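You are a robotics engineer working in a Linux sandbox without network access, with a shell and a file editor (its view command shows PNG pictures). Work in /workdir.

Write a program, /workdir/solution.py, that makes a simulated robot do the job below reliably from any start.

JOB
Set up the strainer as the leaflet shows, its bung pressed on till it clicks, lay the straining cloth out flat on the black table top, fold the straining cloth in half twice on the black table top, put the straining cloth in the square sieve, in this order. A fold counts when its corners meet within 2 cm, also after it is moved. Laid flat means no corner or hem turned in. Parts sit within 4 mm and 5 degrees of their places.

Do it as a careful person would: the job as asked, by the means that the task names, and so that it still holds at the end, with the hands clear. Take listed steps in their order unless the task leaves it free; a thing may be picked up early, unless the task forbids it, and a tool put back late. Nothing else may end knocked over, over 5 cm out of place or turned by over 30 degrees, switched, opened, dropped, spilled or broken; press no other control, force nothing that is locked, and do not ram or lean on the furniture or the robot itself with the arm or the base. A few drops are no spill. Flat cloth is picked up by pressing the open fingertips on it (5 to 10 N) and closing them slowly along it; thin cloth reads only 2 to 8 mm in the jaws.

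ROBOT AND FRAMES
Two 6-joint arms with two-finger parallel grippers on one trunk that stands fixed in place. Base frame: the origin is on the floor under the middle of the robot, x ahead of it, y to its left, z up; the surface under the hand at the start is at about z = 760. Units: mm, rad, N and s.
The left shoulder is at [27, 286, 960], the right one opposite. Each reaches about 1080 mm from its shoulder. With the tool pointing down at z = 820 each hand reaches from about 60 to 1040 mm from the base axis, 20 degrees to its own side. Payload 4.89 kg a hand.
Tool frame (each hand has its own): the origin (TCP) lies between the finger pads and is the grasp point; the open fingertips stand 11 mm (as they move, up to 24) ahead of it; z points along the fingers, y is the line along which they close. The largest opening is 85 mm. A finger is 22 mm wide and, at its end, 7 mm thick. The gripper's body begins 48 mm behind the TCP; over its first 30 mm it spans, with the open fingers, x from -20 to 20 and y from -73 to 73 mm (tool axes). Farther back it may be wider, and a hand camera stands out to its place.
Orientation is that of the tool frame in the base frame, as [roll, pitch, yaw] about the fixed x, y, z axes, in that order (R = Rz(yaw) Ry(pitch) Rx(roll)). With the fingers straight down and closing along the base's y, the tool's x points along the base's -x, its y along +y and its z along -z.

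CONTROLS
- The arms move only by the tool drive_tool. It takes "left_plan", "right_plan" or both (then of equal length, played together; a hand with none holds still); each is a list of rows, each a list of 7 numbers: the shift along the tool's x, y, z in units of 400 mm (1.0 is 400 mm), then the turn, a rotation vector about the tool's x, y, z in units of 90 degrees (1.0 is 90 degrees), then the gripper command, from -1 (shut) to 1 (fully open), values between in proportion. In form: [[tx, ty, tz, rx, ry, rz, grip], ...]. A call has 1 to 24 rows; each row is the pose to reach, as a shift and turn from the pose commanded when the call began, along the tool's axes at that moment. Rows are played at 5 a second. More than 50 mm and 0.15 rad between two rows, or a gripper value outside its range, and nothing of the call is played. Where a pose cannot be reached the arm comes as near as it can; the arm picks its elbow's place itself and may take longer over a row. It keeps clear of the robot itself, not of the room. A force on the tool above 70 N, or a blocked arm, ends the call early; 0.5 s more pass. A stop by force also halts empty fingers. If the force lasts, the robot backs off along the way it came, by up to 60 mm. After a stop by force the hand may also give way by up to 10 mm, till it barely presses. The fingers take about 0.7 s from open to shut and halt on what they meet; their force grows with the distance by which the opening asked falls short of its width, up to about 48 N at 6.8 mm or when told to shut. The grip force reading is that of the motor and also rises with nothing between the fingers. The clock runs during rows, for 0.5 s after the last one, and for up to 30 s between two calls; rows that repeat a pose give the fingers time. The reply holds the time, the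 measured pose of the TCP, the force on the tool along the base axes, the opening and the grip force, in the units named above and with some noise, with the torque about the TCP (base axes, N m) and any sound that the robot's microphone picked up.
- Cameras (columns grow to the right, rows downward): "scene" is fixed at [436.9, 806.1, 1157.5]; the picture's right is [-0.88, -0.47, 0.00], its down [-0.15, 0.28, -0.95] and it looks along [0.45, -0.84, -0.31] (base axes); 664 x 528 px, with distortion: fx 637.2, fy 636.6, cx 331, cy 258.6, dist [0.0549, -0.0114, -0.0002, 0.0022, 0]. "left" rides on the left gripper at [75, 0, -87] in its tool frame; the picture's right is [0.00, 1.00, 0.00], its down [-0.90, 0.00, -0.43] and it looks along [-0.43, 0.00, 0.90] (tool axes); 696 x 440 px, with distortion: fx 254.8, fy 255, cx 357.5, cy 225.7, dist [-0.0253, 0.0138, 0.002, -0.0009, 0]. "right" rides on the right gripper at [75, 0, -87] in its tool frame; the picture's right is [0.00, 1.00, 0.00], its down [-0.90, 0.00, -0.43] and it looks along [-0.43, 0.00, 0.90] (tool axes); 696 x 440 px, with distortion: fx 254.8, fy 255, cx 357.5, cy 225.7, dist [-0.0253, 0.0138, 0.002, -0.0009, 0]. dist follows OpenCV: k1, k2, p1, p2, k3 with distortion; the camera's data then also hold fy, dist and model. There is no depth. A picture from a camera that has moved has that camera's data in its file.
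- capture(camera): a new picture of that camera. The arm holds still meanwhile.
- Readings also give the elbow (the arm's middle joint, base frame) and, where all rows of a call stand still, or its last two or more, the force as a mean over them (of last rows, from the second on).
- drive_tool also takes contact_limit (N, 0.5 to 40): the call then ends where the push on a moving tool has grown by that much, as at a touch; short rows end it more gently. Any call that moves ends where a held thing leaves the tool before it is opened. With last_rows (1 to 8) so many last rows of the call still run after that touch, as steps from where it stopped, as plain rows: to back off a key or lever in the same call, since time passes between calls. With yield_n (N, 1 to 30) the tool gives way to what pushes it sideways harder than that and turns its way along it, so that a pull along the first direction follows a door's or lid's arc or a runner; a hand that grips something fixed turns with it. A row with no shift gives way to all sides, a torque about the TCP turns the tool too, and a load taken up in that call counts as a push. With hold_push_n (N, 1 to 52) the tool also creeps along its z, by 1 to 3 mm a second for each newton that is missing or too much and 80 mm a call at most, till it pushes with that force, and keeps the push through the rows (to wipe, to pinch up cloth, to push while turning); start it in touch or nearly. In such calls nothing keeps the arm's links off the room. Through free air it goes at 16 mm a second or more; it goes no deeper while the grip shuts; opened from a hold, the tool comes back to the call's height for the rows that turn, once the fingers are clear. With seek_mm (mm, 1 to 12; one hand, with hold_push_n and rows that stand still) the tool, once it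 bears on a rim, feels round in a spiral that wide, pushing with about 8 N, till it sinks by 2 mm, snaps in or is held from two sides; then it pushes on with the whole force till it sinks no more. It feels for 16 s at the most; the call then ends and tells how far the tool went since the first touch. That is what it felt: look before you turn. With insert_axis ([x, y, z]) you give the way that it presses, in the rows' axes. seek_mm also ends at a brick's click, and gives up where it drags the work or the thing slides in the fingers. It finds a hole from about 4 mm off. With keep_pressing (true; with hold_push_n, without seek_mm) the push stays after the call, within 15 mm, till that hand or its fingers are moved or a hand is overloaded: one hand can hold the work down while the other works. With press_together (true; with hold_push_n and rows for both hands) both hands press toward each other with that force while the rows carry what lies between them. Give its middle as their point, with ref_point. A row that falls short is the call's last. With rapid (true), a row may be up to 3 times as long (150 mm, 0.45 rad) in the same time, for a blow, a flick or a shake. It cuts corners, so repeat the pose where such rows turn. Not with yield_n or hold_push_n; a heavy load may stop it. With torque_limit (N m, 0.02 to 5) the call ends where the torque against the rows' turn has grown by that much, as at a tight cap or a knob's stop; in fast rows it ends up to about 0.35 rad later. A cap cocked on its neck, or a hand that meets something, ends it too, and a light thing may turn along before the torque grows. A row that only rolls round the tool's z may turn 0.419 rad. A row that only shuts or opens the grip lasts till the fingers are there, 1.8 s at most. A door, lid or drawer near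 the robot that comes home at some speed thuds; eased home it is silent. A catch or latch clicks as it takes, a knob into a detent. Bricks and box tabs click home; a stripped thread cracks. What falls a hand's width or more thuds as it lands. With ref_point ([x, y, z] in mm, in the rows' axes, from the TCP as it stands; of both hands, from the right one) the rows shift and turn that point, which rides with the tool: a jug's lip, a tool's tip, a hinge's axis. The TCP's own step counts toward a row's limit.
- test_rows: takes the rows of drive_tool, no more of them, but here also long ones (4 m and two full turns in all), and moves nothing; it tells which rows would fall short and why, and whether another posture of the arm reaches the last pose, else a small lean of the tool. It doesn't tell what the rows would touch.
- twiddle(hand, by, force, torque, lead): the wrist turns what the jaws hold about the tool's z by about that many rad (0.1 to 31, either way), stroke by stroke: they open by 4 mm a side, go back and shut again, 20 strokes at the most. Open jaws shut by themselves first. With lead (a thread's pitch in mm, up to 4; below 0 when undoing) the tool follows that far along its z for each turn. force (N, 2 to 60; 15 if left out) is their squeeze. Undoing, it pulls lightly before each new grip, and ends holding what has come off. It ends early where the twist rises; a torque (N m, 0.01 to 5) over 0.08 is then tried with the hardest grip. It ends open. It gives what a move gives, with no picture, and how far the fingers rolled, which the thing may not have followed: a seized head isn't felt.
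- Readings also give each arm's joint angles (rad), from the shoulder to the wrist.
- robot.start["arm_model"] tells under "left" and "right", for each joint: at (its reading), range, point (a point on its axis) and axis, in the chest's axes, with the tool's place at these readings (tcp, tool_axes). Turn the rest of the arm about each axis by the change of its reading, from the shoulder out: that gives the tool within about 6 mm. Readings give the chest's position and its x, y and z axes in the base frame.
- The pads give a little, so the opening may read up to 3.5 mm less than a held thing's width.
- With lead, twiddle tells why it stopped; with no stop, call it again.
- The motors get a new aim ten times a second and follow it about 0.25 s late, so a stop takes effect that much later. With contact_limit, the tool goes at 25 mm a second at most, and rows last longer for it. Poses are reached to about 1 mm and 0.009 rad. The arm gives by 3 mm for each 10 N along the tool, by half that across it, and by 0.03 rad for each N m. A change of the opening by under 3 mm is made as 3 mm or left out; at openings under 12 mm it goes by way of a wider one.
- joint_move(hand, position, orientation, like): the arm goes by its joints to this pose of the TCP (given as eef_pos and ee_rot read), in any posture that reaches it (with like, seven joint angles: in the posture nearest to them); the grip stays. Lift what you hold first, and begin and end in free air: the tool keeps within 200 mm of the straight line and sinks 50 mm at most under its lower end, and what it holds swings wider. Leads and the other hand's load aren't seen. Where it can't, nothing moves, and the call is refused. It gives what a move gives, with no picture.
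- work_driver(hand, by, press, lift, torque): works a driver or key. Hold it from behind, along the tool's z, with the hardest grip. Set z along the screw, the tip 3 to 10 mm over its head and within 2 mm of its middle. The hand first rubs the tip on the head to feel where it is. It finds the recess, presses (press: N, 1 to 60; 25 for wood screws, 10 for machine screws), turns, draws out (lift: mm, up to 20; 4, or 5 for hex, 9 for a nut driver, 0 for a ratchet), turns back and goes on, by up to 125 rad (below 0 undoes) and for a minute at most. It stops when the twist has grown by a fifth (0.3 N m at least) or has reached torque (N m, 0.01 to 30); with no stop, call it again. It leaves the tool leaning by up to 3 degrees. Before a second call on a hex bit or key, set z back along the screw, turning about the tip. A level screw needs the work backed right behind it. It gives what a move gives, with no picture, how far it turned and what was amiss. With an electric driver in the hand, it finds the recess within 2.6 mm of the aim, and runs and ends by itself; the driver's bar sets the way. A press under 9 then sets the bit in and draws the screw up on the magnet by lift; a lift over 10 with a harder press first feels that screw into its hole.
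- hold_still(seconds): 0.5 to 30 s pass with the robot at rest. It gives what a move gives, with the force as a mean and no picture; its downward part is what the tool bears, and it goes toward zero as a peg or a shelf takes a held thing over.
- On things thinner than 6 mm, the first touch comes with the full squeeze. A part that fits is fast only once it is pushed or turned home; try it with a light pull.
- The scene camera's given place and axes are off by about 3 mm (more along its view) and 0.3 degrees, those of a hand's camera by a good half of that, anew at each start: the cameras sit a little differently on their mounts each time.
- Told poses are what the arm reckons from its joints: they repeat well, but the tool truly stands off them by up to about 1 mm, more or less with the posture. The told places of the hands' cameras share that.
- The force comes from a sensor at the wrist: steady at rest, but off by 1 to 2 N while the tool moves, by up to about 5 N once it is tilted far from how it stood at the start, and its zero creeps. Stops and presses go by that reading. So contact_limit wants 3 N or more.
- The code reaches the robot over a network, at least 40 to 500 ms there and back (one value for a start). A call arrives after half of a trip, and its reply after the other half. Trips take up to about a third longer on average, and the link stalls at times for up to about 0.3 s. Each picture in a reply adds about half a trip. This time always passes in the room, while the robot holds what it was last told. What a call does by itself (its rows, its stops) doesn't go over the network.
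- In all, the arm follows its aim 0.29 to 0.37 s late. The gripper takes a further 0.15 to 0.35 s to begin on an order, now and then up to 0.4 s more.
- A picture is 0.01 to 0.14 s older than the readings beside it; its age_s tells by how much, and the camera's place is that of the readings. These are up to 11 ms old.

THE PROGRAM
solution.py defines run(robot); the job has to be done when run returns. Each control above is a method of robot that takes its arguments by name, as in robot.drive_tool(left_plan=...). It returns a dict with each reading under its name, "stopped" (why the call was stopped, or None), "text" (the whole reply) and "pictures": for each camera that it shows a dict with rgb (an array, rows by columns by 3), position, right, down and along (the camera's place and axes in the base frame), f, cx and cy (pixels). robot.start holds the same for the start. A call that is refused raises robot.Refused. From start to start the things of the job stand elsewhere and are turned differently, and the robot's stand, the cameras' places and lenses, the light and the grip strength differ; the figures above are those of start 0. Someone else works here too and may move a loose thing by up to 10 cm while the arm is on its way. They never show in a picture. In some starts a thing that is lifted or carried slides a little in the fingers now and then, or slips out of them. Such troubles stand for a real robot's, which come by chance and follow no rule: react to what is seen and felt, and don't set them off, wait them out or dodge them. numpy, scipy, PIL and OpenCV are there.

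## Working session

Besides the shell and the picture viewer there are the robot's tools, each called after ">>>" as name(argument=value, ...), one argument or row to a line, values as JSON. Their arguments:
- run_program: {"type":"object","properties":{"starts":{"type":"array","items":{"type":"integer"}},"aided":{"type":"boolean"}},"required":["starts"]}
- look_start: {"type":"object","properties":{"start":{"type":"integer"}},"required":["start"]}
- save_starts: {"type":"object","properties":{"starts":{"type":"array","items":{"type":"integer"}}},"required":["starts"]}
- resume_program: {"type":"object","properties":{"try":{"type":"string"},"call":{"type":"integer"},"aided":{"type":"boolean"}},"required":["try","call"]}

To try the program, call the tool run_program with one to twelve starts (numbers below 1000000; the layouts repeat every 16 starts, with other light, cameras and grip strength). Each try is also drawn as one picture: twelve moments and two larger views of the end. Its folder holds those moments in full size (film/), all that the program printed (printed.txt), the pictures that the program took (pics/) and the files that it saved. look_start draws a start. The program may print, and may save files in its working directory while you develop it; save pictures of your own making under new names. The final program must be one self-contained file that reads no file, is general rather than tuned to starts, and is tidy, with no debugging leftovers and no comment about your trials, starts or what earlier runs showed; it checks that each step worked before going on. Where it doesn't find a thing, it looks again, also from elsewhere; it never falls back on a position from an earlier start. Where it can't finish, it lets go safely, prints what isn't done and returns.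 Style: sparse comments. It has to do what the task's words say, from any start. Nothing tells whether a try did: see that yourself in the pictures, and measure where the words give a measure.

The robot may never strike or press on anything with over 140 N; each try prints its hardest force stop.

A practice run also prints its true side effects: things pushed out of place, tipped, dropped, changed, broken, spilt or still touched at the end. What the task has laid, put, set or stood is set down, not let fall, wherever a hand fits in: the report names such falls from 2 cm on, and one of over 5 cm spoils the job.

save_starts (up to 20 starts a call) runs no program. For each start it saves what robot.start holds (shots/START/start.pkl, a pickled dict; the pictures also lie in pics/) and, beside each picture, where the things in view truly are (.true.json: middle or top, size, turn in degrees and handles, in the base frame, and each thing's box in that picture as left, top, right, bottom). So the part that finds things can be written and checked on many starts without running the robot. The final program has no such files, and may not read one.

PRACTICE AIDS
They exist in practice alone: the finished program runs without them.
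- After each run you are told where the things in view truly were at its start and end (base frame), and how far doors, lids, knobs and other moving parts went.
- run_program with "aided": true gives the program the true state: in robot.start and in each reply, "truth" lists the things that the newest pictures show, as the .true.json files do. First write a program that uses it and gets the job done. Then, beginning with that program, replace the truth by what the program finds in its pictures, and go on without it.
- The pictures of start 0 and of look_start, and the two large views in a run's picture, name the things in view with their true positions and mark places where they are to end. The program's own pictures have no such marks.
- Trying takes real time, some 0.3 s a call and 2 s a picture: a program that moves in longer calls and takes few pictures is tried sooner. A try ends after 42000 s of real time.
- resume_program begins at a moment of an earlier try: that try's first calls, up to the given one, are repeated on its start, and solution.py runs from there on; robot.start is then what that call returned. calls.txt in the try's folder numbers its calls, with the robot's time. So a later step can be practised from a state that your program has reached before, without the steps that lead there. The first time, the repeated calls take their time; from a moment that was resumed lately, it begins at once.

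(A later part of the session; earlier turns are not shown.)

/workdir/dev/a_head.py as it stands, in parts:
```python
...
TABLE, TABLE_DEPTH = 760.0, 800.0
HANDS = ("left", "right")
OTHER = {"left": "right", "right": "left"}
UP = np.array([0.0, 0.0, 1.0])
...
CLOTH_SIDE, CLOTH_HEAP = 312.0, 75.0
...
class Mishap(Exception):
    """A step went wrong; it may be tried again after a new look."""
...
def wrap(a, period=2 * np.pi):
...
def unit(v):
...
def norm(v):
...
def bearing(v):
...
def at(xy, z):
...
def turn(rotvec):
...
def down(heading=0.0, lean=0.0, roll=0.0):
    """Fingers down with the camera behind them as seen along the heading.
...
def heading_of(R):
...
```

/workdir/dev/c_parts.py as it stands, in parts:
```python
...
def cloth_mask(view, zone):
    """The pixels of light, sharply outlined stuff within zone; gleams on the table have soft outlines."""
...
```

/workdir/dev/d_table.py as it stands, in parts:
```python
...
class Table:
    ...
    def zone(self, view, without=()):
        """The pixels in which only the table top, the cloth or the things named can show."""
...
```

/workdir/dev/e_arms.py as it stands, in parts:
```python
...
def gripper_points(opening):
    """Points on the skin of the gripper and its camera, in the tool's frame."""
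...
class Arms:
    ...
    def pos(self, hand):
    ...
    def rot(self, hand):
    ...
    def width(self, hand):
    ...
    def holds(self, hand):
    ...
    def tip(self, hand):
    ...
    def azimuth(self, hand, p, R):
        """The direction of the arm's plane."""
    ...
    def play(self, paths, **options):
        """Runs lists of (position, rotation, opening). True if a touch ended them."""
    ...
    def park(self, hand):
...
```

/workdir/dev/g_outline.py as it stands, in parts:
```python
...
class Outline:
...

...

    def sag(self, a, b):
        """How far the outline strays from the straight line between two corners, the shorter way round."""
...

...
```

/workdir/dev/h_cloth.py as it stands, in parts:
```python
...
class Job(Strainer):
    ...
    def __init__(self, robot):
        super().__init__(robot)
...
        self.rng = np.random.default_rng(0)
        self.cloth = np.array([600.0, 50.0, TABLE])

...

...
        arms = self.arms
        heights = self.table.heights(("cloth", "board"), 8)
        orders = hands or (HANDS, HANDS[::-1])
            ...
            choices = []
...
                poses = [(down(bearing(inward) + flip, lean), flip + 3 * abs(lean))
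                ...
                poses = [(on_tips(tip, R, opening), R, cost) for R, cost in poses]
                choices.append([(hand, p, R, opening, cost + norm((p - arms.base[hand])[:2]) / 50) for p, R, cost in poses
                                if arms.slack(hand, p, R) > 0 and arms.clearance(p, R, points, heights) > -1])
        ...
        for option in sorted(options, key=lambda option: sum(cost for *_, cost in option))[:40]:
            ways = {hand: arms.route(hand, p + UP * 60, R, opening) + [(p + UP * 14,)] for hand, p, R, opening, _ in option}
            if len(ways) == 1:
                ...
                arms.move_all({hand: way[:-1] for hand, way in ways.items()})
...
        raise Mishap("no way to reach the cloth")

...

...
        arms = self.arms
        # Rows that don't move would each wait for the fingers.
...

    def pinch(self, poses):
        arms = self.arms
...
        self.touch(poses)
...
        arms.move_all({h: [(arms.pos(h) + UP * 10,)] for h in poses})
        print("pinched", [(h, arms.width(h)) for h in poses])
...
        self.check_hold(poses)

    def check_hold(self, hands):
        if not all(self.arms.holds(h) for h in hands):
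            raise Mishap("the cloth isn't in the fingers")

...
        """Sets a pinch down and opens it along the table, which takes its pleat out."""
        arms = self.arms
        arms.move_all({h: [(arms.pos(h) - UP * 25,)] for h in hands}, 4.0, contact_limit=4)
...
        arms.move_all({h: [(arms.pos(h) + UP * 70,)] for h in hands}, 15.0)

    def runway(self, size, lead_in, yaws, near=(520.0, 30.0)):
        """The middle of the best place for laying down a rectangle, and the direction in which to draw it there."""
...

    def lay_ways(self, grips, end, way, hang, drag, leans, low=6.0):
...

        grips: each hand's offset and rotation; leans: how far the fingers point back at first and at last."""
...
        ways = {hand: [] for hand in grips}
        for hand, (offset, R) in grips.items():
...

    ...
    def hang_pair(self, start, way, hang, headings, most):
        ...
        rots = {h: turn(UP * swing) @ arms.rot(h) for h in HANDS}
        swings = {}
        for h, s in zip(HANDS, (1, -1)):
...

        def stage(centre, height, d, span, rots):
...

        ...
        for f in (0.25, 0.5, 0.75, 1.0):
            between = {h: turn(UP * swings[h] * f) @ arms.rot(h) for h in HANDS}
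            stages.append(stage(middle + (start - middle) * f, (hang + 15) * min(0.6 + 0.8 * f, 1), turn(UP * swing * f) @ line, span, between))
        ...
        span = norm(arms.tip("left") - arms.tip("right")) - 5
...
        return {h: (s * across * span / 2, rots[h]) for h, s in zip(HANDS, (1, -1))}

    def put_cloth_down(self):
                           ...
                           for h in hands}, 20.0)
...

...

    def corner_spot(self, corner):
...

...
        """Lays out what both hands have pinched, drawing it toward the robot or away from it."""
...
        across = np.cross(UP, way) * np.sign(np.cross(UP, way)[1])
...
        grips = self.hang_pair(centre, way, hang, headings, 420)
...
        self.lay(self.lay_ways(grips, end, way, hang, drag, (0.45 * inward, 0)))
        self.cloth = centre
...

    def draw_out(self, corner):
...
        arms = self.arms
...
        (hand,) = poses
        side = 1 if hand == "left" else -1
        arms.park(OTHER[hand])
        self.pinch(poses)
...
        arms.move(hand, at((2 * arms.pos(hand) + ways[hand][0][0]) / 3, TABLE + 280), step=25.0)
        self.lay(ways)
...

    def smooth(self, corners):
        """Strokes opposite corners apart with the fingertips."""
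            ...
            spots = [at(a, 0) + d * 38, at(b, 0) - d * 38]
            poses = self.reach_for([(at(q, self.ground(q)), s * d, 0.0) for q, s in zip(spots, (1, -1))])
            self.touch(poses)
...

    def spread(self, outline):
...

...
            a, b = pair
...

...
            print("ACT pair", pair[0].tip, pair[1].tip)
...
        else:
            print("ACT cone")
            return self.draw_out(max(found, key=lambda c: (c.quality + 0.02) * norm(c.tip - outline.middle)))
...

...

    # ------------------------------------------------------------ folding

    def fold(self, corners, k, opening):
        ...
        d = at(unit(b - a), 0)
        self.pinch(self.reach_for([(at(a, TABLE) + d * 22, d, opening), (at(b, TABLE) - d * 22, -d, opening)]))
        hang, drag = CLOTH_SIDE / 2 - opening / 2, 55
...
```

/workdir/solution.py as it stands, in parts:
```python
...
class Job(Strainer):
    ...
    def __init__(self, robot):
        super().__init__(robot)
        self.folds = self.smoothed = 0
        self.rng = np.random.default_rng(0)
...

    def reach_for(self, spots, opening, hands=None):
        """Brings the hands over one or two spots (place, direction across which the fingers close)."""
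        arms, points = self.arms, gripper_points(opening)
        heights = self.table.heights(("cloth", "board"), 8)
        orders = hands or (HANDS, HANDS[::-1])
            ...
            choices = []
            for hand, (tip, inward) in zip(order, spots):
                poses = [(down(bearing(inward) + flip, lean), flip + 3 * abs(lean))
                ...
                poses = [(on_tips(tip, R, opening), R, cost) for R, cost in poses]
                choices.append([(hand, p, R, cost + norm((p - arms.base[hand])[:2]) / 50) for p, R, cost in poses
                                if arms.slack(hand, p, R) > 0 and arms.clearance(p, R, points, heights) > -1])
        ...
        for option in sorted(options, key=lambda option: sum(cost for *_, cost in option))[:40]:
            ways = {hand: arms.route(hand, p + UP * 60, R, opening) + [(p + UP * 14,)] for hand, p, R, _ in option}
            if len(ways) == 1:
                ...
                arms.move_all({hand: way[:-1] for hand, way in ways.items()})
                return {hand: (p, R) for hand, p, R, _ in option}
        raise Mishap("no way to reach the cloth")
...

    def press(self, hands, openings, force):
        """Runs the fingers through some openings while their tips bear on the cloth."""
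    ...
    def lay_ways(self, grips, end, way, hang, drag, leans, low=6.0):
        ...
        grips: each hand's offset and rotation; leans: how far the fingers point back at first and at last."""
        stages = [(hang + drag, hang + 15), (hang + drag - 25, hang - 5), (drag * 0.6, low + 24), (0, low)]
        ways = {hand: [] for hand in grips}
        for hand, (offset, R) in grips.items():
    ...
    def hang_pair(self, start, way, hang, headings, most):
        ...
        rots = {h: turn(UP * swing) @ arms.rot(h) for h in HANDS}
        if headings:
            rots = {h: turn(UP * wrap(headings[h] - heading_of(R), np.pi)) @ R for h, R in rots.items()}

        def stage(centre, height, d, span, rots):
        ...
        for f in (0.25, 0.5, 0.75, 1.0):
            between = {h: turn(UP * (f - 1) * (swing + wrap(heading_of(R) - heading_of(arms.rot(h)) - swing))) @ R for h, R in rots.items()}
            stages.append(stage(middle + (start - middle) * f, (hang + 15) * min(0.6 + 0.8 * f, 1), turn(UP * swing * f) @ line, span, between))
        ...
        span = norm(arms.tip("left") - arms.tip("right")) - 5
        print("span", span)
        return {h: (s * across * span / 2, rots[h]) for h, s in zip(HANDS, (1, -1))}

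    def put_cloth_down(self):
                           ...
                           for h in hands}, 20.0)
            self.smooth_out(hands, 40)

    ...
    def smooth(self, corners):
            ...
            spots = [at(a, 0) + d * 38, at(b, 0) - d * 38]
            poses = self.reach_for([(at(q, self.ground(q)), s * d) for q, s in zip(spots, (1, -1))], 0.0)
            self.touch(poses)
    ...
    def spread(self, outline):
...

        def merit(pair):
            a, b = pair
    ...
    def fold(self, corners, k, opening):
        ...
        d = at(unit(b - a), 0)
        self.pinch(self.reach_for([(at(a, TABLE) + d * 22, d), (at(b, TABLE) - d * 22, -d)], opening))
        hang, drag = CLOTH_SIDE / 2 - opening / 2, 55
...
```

```bash
cd /workdir && python3 - <<'E'
p='/workdir/dev/g_outline.py';s=open(p).read()
def rep(a,b):
    global s
    assert s.count(a)==1,(s.count(a),a)
    s=s.replace(a,b)
rep('''    def sag(self, a, b):''','''    def hem(self, corner, sense):
        """The outline from a corner on, for as long as it runs without a kink."""
        run = self.stretch(corner.index, corner.index + sense * 165)
        heading = np.unwrap(np.arctan2(*(run[8:] - run[:-8]).T[::-1]))
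        kink = np.abs(heading[8:] - heading[:-8]) > 0.5
        kink |= np.abs(heading[8:] - heading[4]) > 0.8
        kink[:6] = False
        return run[:10 + np.argmax(np.r_[kink, True])]

    def sag(self, a, b):''')
open(p,'w').write(s)

p='/workdir/dev/h_cloth.py';s=open(p).read()
rep('self.folds = self.smoothed = 0','self.folds = self.smoothed = self.missed_pinches = 0')
rep('''    def reach_for(self, spots, opening, hands=None):
        """Brings the hands over one or two spots (place, direction across which the fingers close)."""
        arms, points = self.arms, gripper_points(opening)
''','''    def reach_for(self, spots, hands=None):
        """Brings the hands over one or two spots: place, direction across which the fingers close, opening."""
        arms = self.arms
''')
rep('for hand, (tip, inward) in zip(order, spots):','for hand, (tip, inward, opening) in zip(order, spots):\n                points = gripper_points(opening)')
rep('choices.append([(hand, p, R, cost + norm','choices.append([(hand, p, R, opening, cost + norm')
rep('+ [(p + UP * 14,)] for hand, p, R, _ in option}','+ [(p + UP * 14,)] for hand, p, R, opening, _ in option}')
rep('return {hand: (p, R) for hand, p, R, _ in option}','return {hand: (p, R) for hand, p, R, *_ in option}')
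old=s[s.index('    def press(self, hands, openings, force):'):s.index('    def runway(')]
rep(old,'''    def press(self, openings, force):
        """Runs each hand's fingers through some openings while their tips bear on the cloth."""
        arms = self.arms
        # Rows that don't move would each wait for the fingers.
        arms.play({h: [(arms.pos(h) + arms.rot(h)[:, 0] * 0.3 * (k % 2) * (k < len(steps) - 2), arms.rot(h), opening)
                       for k, opening in enumerate(steps)] for h, steps in openings.items()}, hold_push_n=force)

    def pinch(self, poses):
        arms = self.arms
        self.pleat = {h: arms.asked[h] for h in poses}
        closing = np.arange(max(self.pleat.values()) - 4, 12.5, -4)
        self.touch(poses)
        self.press({h: np.minimum([85] * 4 + list(closing) + [0] * 5, arms.asked[h]) for h in poses}, 7)
        arms.move_all({h: [(arms.pos(h) + UP * 10,)] for h in poses})
        print("pinched", [(h, arms.width(h)) for h in poses])
        self.missed_pinches = 0 if all(arms.holds(h) for h in poses) else self.missed_pinches + 1
        self.check_hold(poses)

    def check_hold(self, hands):
        if not all(self.arms.holds(h) for h in hands):
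            raise Mishap("the cloth isn't in the fingers")

    def unpinch(self, hands, force=4):
        """Sets a pinch down and opens it along the table, which takes its pleat out."""
        arms = self.arms
        arms.move_all({h: [(arms.pos(h) - UP * 25,)] for h in hands}, 4.0, contact_limit=4)
        opening = np.arange(13, max(self.pleat.values()) + 4, 4.0)
        self.press({h: np.minimum([0] * 3 + list(opening) + [85] * 3, self.pleat[h] + 4) for h in hands}, force)
        arms.move_all({h: [(arms.pos(h) + UP * 70,)] for h in hands}, 15.0)

''')
rep('''        stages = [(hang + drag, hang + 15), (hang + drag - 25, hang - 5), (drag * 0.6, low + 24), (0, low)]
''','''        sweep = 0.16 * hang
        stages = [(hang + drag, hang + 15), (hang - sweep + 12, hang - sweep), (32, low + 20), (0, low)]
''')
rep('''        if headings:
            rots = {h: turn(UP * wrap(headings[h] - heading_of(R), np.pi)) @ R for h, R in rots.items()}
''','''        swings = {}
        for h, s in zip(HANDS, (1, -1)):
            now, there = arms.azimuth(h, arms.pos(h), arms.rot(h)), arms.azimuth(h, start + s * across * 100, down())
            twist = wrap(heading_of(arms.rot(h)) - now) + wrap(now - there)
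            swings[h] = swing + (wrap(headings[h] - heading_of(rots[h]), np.pi) if headings else 0)
            swings[h] = np.clip(twist + swings[h], -2.65, 2.65) - twist
        rots = {h: turn(UP * swings[h]) @ arms.rot(h) for h in HANDS}
''')
rep('''{h: turn(UP * (f - 1) * (swing + wrap(heading_of(R) - heading_of(arms.rot(h)) - swing))) @ R for h, R in rots.items()}''','''{h: turn(UP * swings[h] * f) @ arms.rot(h) for h in HANDS}''')
rep('''        print("span", span)
''','''        print("span", span, "hang", hang)
        peek(self, "hang")
''')
rep('self.smooth_out(hands, 40)','self.unpinch(hands)')
old=s[s.index('    def corner_spot(self, corner):'):s.index('    def smooth(self, corners):')]
rep(old,'''    def corner_spot(self, corner):
        """A neat corner is taken near its tip, which leaves a small pleat and spares a layer below."""
        deep = np.interp(corner.quality, [0.1, 0.4], [8, 0]) + min(self.missed_pinches, 3) * 4 + self.rng.uniform(0, 2)
        q = at(corner.tip, 0) + corner.inward * (15 + deep)
        return at(q, self.ground(q)), corner.inward, 26 + 1.6 * deep

    def lay_sheet(self, inward, by_corners=True):
        """Lays out what both hands have pinched, drawing it toward the robot or away from it."""
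        centre, way = self.runway((CLOTH_SIDE, CLOTH_SIDE), 80, np.pi * inward + np.radians([0, 8, -8, 16, -16, 25, -25]))
        end, hang, drag = centre + way * (CLOTH_SIDE / 2 - 12), CLOTH_SIDE - 12, 85
        across = np.cross(UP, way) * np.sign(np.cross(UP, way)[1])
        headings = {h: bearing(-s * across - way * by_corners) for h, s in zip(HANDS, (1, -1))}
        grips = self.hang_pair(centre, way, hang, headings, 420)
        hang += np.clip(0.4 * (230 - 2 * norm(grips["left"][0])), 0, 80)
        self.lay(self.lay_ways(grips, end, way, hang, drag, (0.45 * inward, 0)))
        self.cloth = centre
        self.unpinch(HANDS)

    def draw_out(self, corner):
        """Hangs the cloth from one point and draws it out long, which brings a corner out at its far end."""
        arms = self.arms
        poses = self.reach_for([self.corner_spot(corner)], (("left",), ("right",)))
        (hand,) = poses
        side = 1 if hand == "left" else -1
        arms.park(OTHER[hand])
        self.pinch(poses)
        self.cloth, way = self.runway((440, 200), 110, side * np.radians([120, 140, 100, 160, 80, 60]))
        ways = self.lay_ways({hand: (0, down(bearing(-way)))}, self.cloth + way * 170, way, 415, 80, (0.8, 0))
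        arms.move(hand, at((2 * arms.pos(hand) + ways[hand][0][0]) / 3, TABLE + 280), step=25.0)
        self.lay(ways)
        self.unpinch([hand])

''')
rep('''self.reach_for([(at(q, self.ground(q)), s * d) for q, s in zip(spots, (1, -1))], 0.0)''','''self.reach_for([(at(q, self.ground(q)), s * d, 0.0) for q, s in zip(spots, (1, -1))])''')
old=s[s.index('        def merit(pair):'):s.index('    # ------------------------------------------------------------ folding')]
rep(old,'''        def pair_merit(pair):
            a, b = pair
            apart = np.interp(norm(a.tip - b.tip), [190, 265, 322, 350], [0, 1, 1, 0])
            return (a.quality + 0.06) * (b.quality + 0.06) * apart * np.interp(outline.sag(a, b), [14, 60], [1, 0.15])

        pair = max(itertools.combinations(found, 2), key=pair_merit, default=None)
        corner, hem = max(((c, outline.hem(c, s)) for c in found for s in (1, -1)),
                          key=lambda o: o[0].quality * min(norm(o[1][-1] - o[0].tip), 240))
        print("corners", [(c.tip.astype(int).tolist(), round(c.quality, 2)) for c in found], pair and pair_merit(pair), norm(hem[-1] - corner.tip))
        if pair is not None and pair_merit(pair) > 0.035:
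            print("ACT pair", pair[0].tip, pair[1].tip)
            spots, by_corners = [self.corner_spot(c) for c in pair], True
        elif corner.quality > 0.15 and norm(hem[-1] - corner.tip) > 95:
            print("ACT hem", corner.tip, hem[-1])
            spots, by_corners = self.hem_spots(corner, hem), False
        else:
            print("ACT cone")
            return self.draw_out(max(found, key=lambda c: (c.quality + 0.02) * norm(c.tip - outline.middle)))
        self.pinch(self.reach_for(spots))
        # Drawn toward the side on which its held hem lies, the cloth keeps the same face up.
        line, outward = self.arms.tip("left") - self.arms.tip("right"), -(spots[0][1] + spots[1][1])
        outward = outward if by_corners else (spots[0][0] + spots[1][0])[:2] / 2 - outline.points.mean(0)
        self.lay_sheet(cross(line, outward) > 0, by_corners)

    def hem_spots(self, corner, hem):
        """A corner and the farthest place on one of its hems."""
        middle, d = fit_line(hem[-22:-4])
        side = np.array([-d[1], d[0]]) * np.sign(cross(hem[12] - hem[0], corner.inward))
        q = at(middle + d * max(0, 108 - norm(middle - corner.tip)) + side * 22, 0)
        first = at(corner.tip, 0) + corner.inward * 30
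        line = unit(q - first)
        return [(at(first, self.ground(first)), line, 38), (at(q, self.ground(q)), -line, 38)]

''')
rep('''self.reach_for([(at(a, TABLE) + d * 22, d), (at(b, TABLE) - d * 22, -d)], opening)''','''self.reach_for([(at(a, TABLE) + d * 22, d, opening), (at(b, TABLE) - d * 22, -d, opening)])''')
rep("        self.rng = np.random.default_rng(0)\n","        self.pleat = {}\n        self.rng = np.random.default_rng(0)\n")
open(p,'w').write(s)
E
dev/py <<'E'
ims=[]
for d in sorted(glob.glob('/workdir/runs/03[1-3]_start*')):
    s=int(d.split('start')[-1])
    if d.split('/')[-1][:3]=='031' and s!=3: continue
    if d.endswith('033_start8'): continue
    r=Run(d);t=table_of(r);vs=[r[1],r[2]]
    tr=[x for x in map(cloth_truth,vs) if x][0];zs=[t.zone(v,('board',)) for v in vs];ms=[cloth_mask(v,z) for v,z in zip(vs,zs)]
    o=Outline.find(vs,zs,ms,np.array(tr['centre']));cs=o.corners()
    im,to=topview(vs[0] if tr['centre'][1]>20 else vs[1],tr['centre'],190,1.7)
    for c in cs:
        p=to(c.tip);cv2.circle(im,(int(p[0]),int(p[1])),5,(0,255,0),1);cv2.putText(im,f'{c.quality:.2f}'[1:],(int(p[0])+4,int(p[1])-4),0,.45,(0,255,255),1)
    c,hem=max(((c,o.hem(c,s)) for c in cs for s in (1,-1)),key=lambda x:x[0].quality*min(norm(x[1][-1]-x[0].tip),240))
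    j=Job.__new__(Job);j.table=t
    dots(im,to(hem[::3]),(255,0,0),1)
    for q,_,_ in j.hem_spots(c,hem): dots(im,to(q),(0,0,255),3)
    cv2.putText(im,f'{s} {norm(hem[-1]-c.tip):.0f}',(3,14),0,.5,(0,255,255),1);ims.append(im)
mont(ims,'/workdir/tmp/a.png',6,1)
E
```

```text
(no output)
```

View /workdir/tmp/a.png

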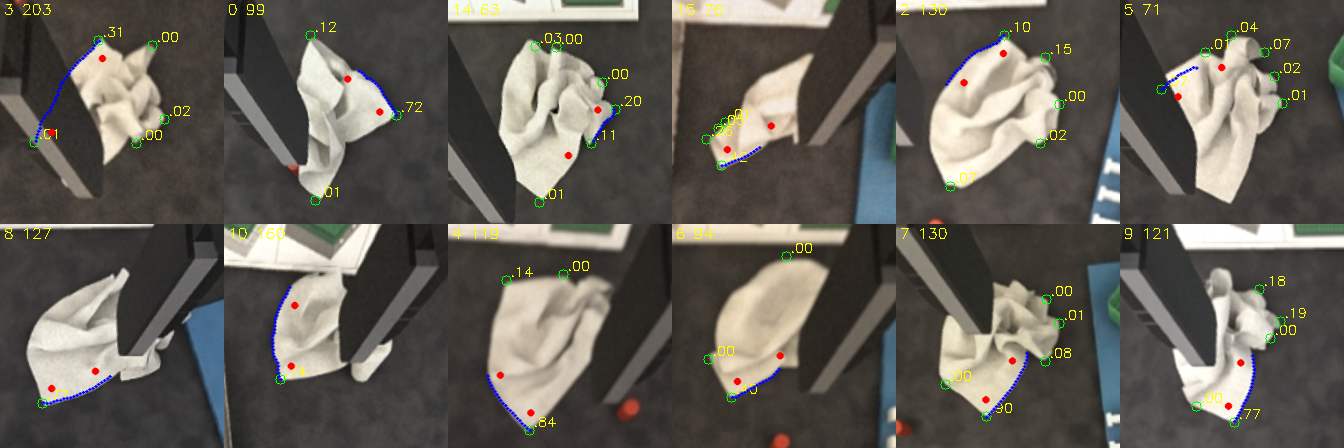

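```bash
cd /workdir; ls dev; wc -l dev/*.py; cat dev/mk.sh
```

```text
a_head.py
b_view.py
base0.py
c_parts.py
cam0.py
d_table.py
e_arms.py
exp1.py
f_strainer.py
free.py
g_outline.py
h_cloth.py
hang.py
m1.py
m10.py
m2.py
m3.py
m4.py
m5.py
m6.py
m7.py
m8.py
m9.py
mk.sh
mont.py
old_exp0.py
py
st.py
stdata.py
t.py
v1.py
v2.py
v3.py
z_dev.py
    92 dev/a_head.py
   193 dev/b_view.py
    81 dev/base0.py
   283 dev/c_parts.py
    36 dev/cam0.py
   118 dev/d_table.py
   217 dev/e_arms.py
   154 dev/exp1.py
   719 dev/f_strainer.py
    21 dev/free.py
   108 dev/g_outline.py
   346 dev/h_cloth.py
    28 dev/hang.py
     4 dev/m1.py
    16 dev/m10.py
    13 dev/m2.py
    24 dev/m3.py
    45 dev/m4.py
    39 dev/m5.py
    18 dev/m6.py
    22 dev/m7.py
     7 dev/m8.py
     5 dev/m9.py
    15 dev/mont.py
    53 dev/old_exp0.py
    25 dev/st.py
    11 dev/stdata.py
    77 dev/t.py
     1 dev/v1.py
     1 dev/v2.py
     1 dev/v3.py
    68 dev/z_dev.py
  2841 total
#!/bin/bash
cd /workdir; cat dev/[a-y]_*.py dev/z_dev.py $(for m in "$@"; do echo dev/$m.py; done) > solution.py; python3 -m py_compile solution.py && date
```

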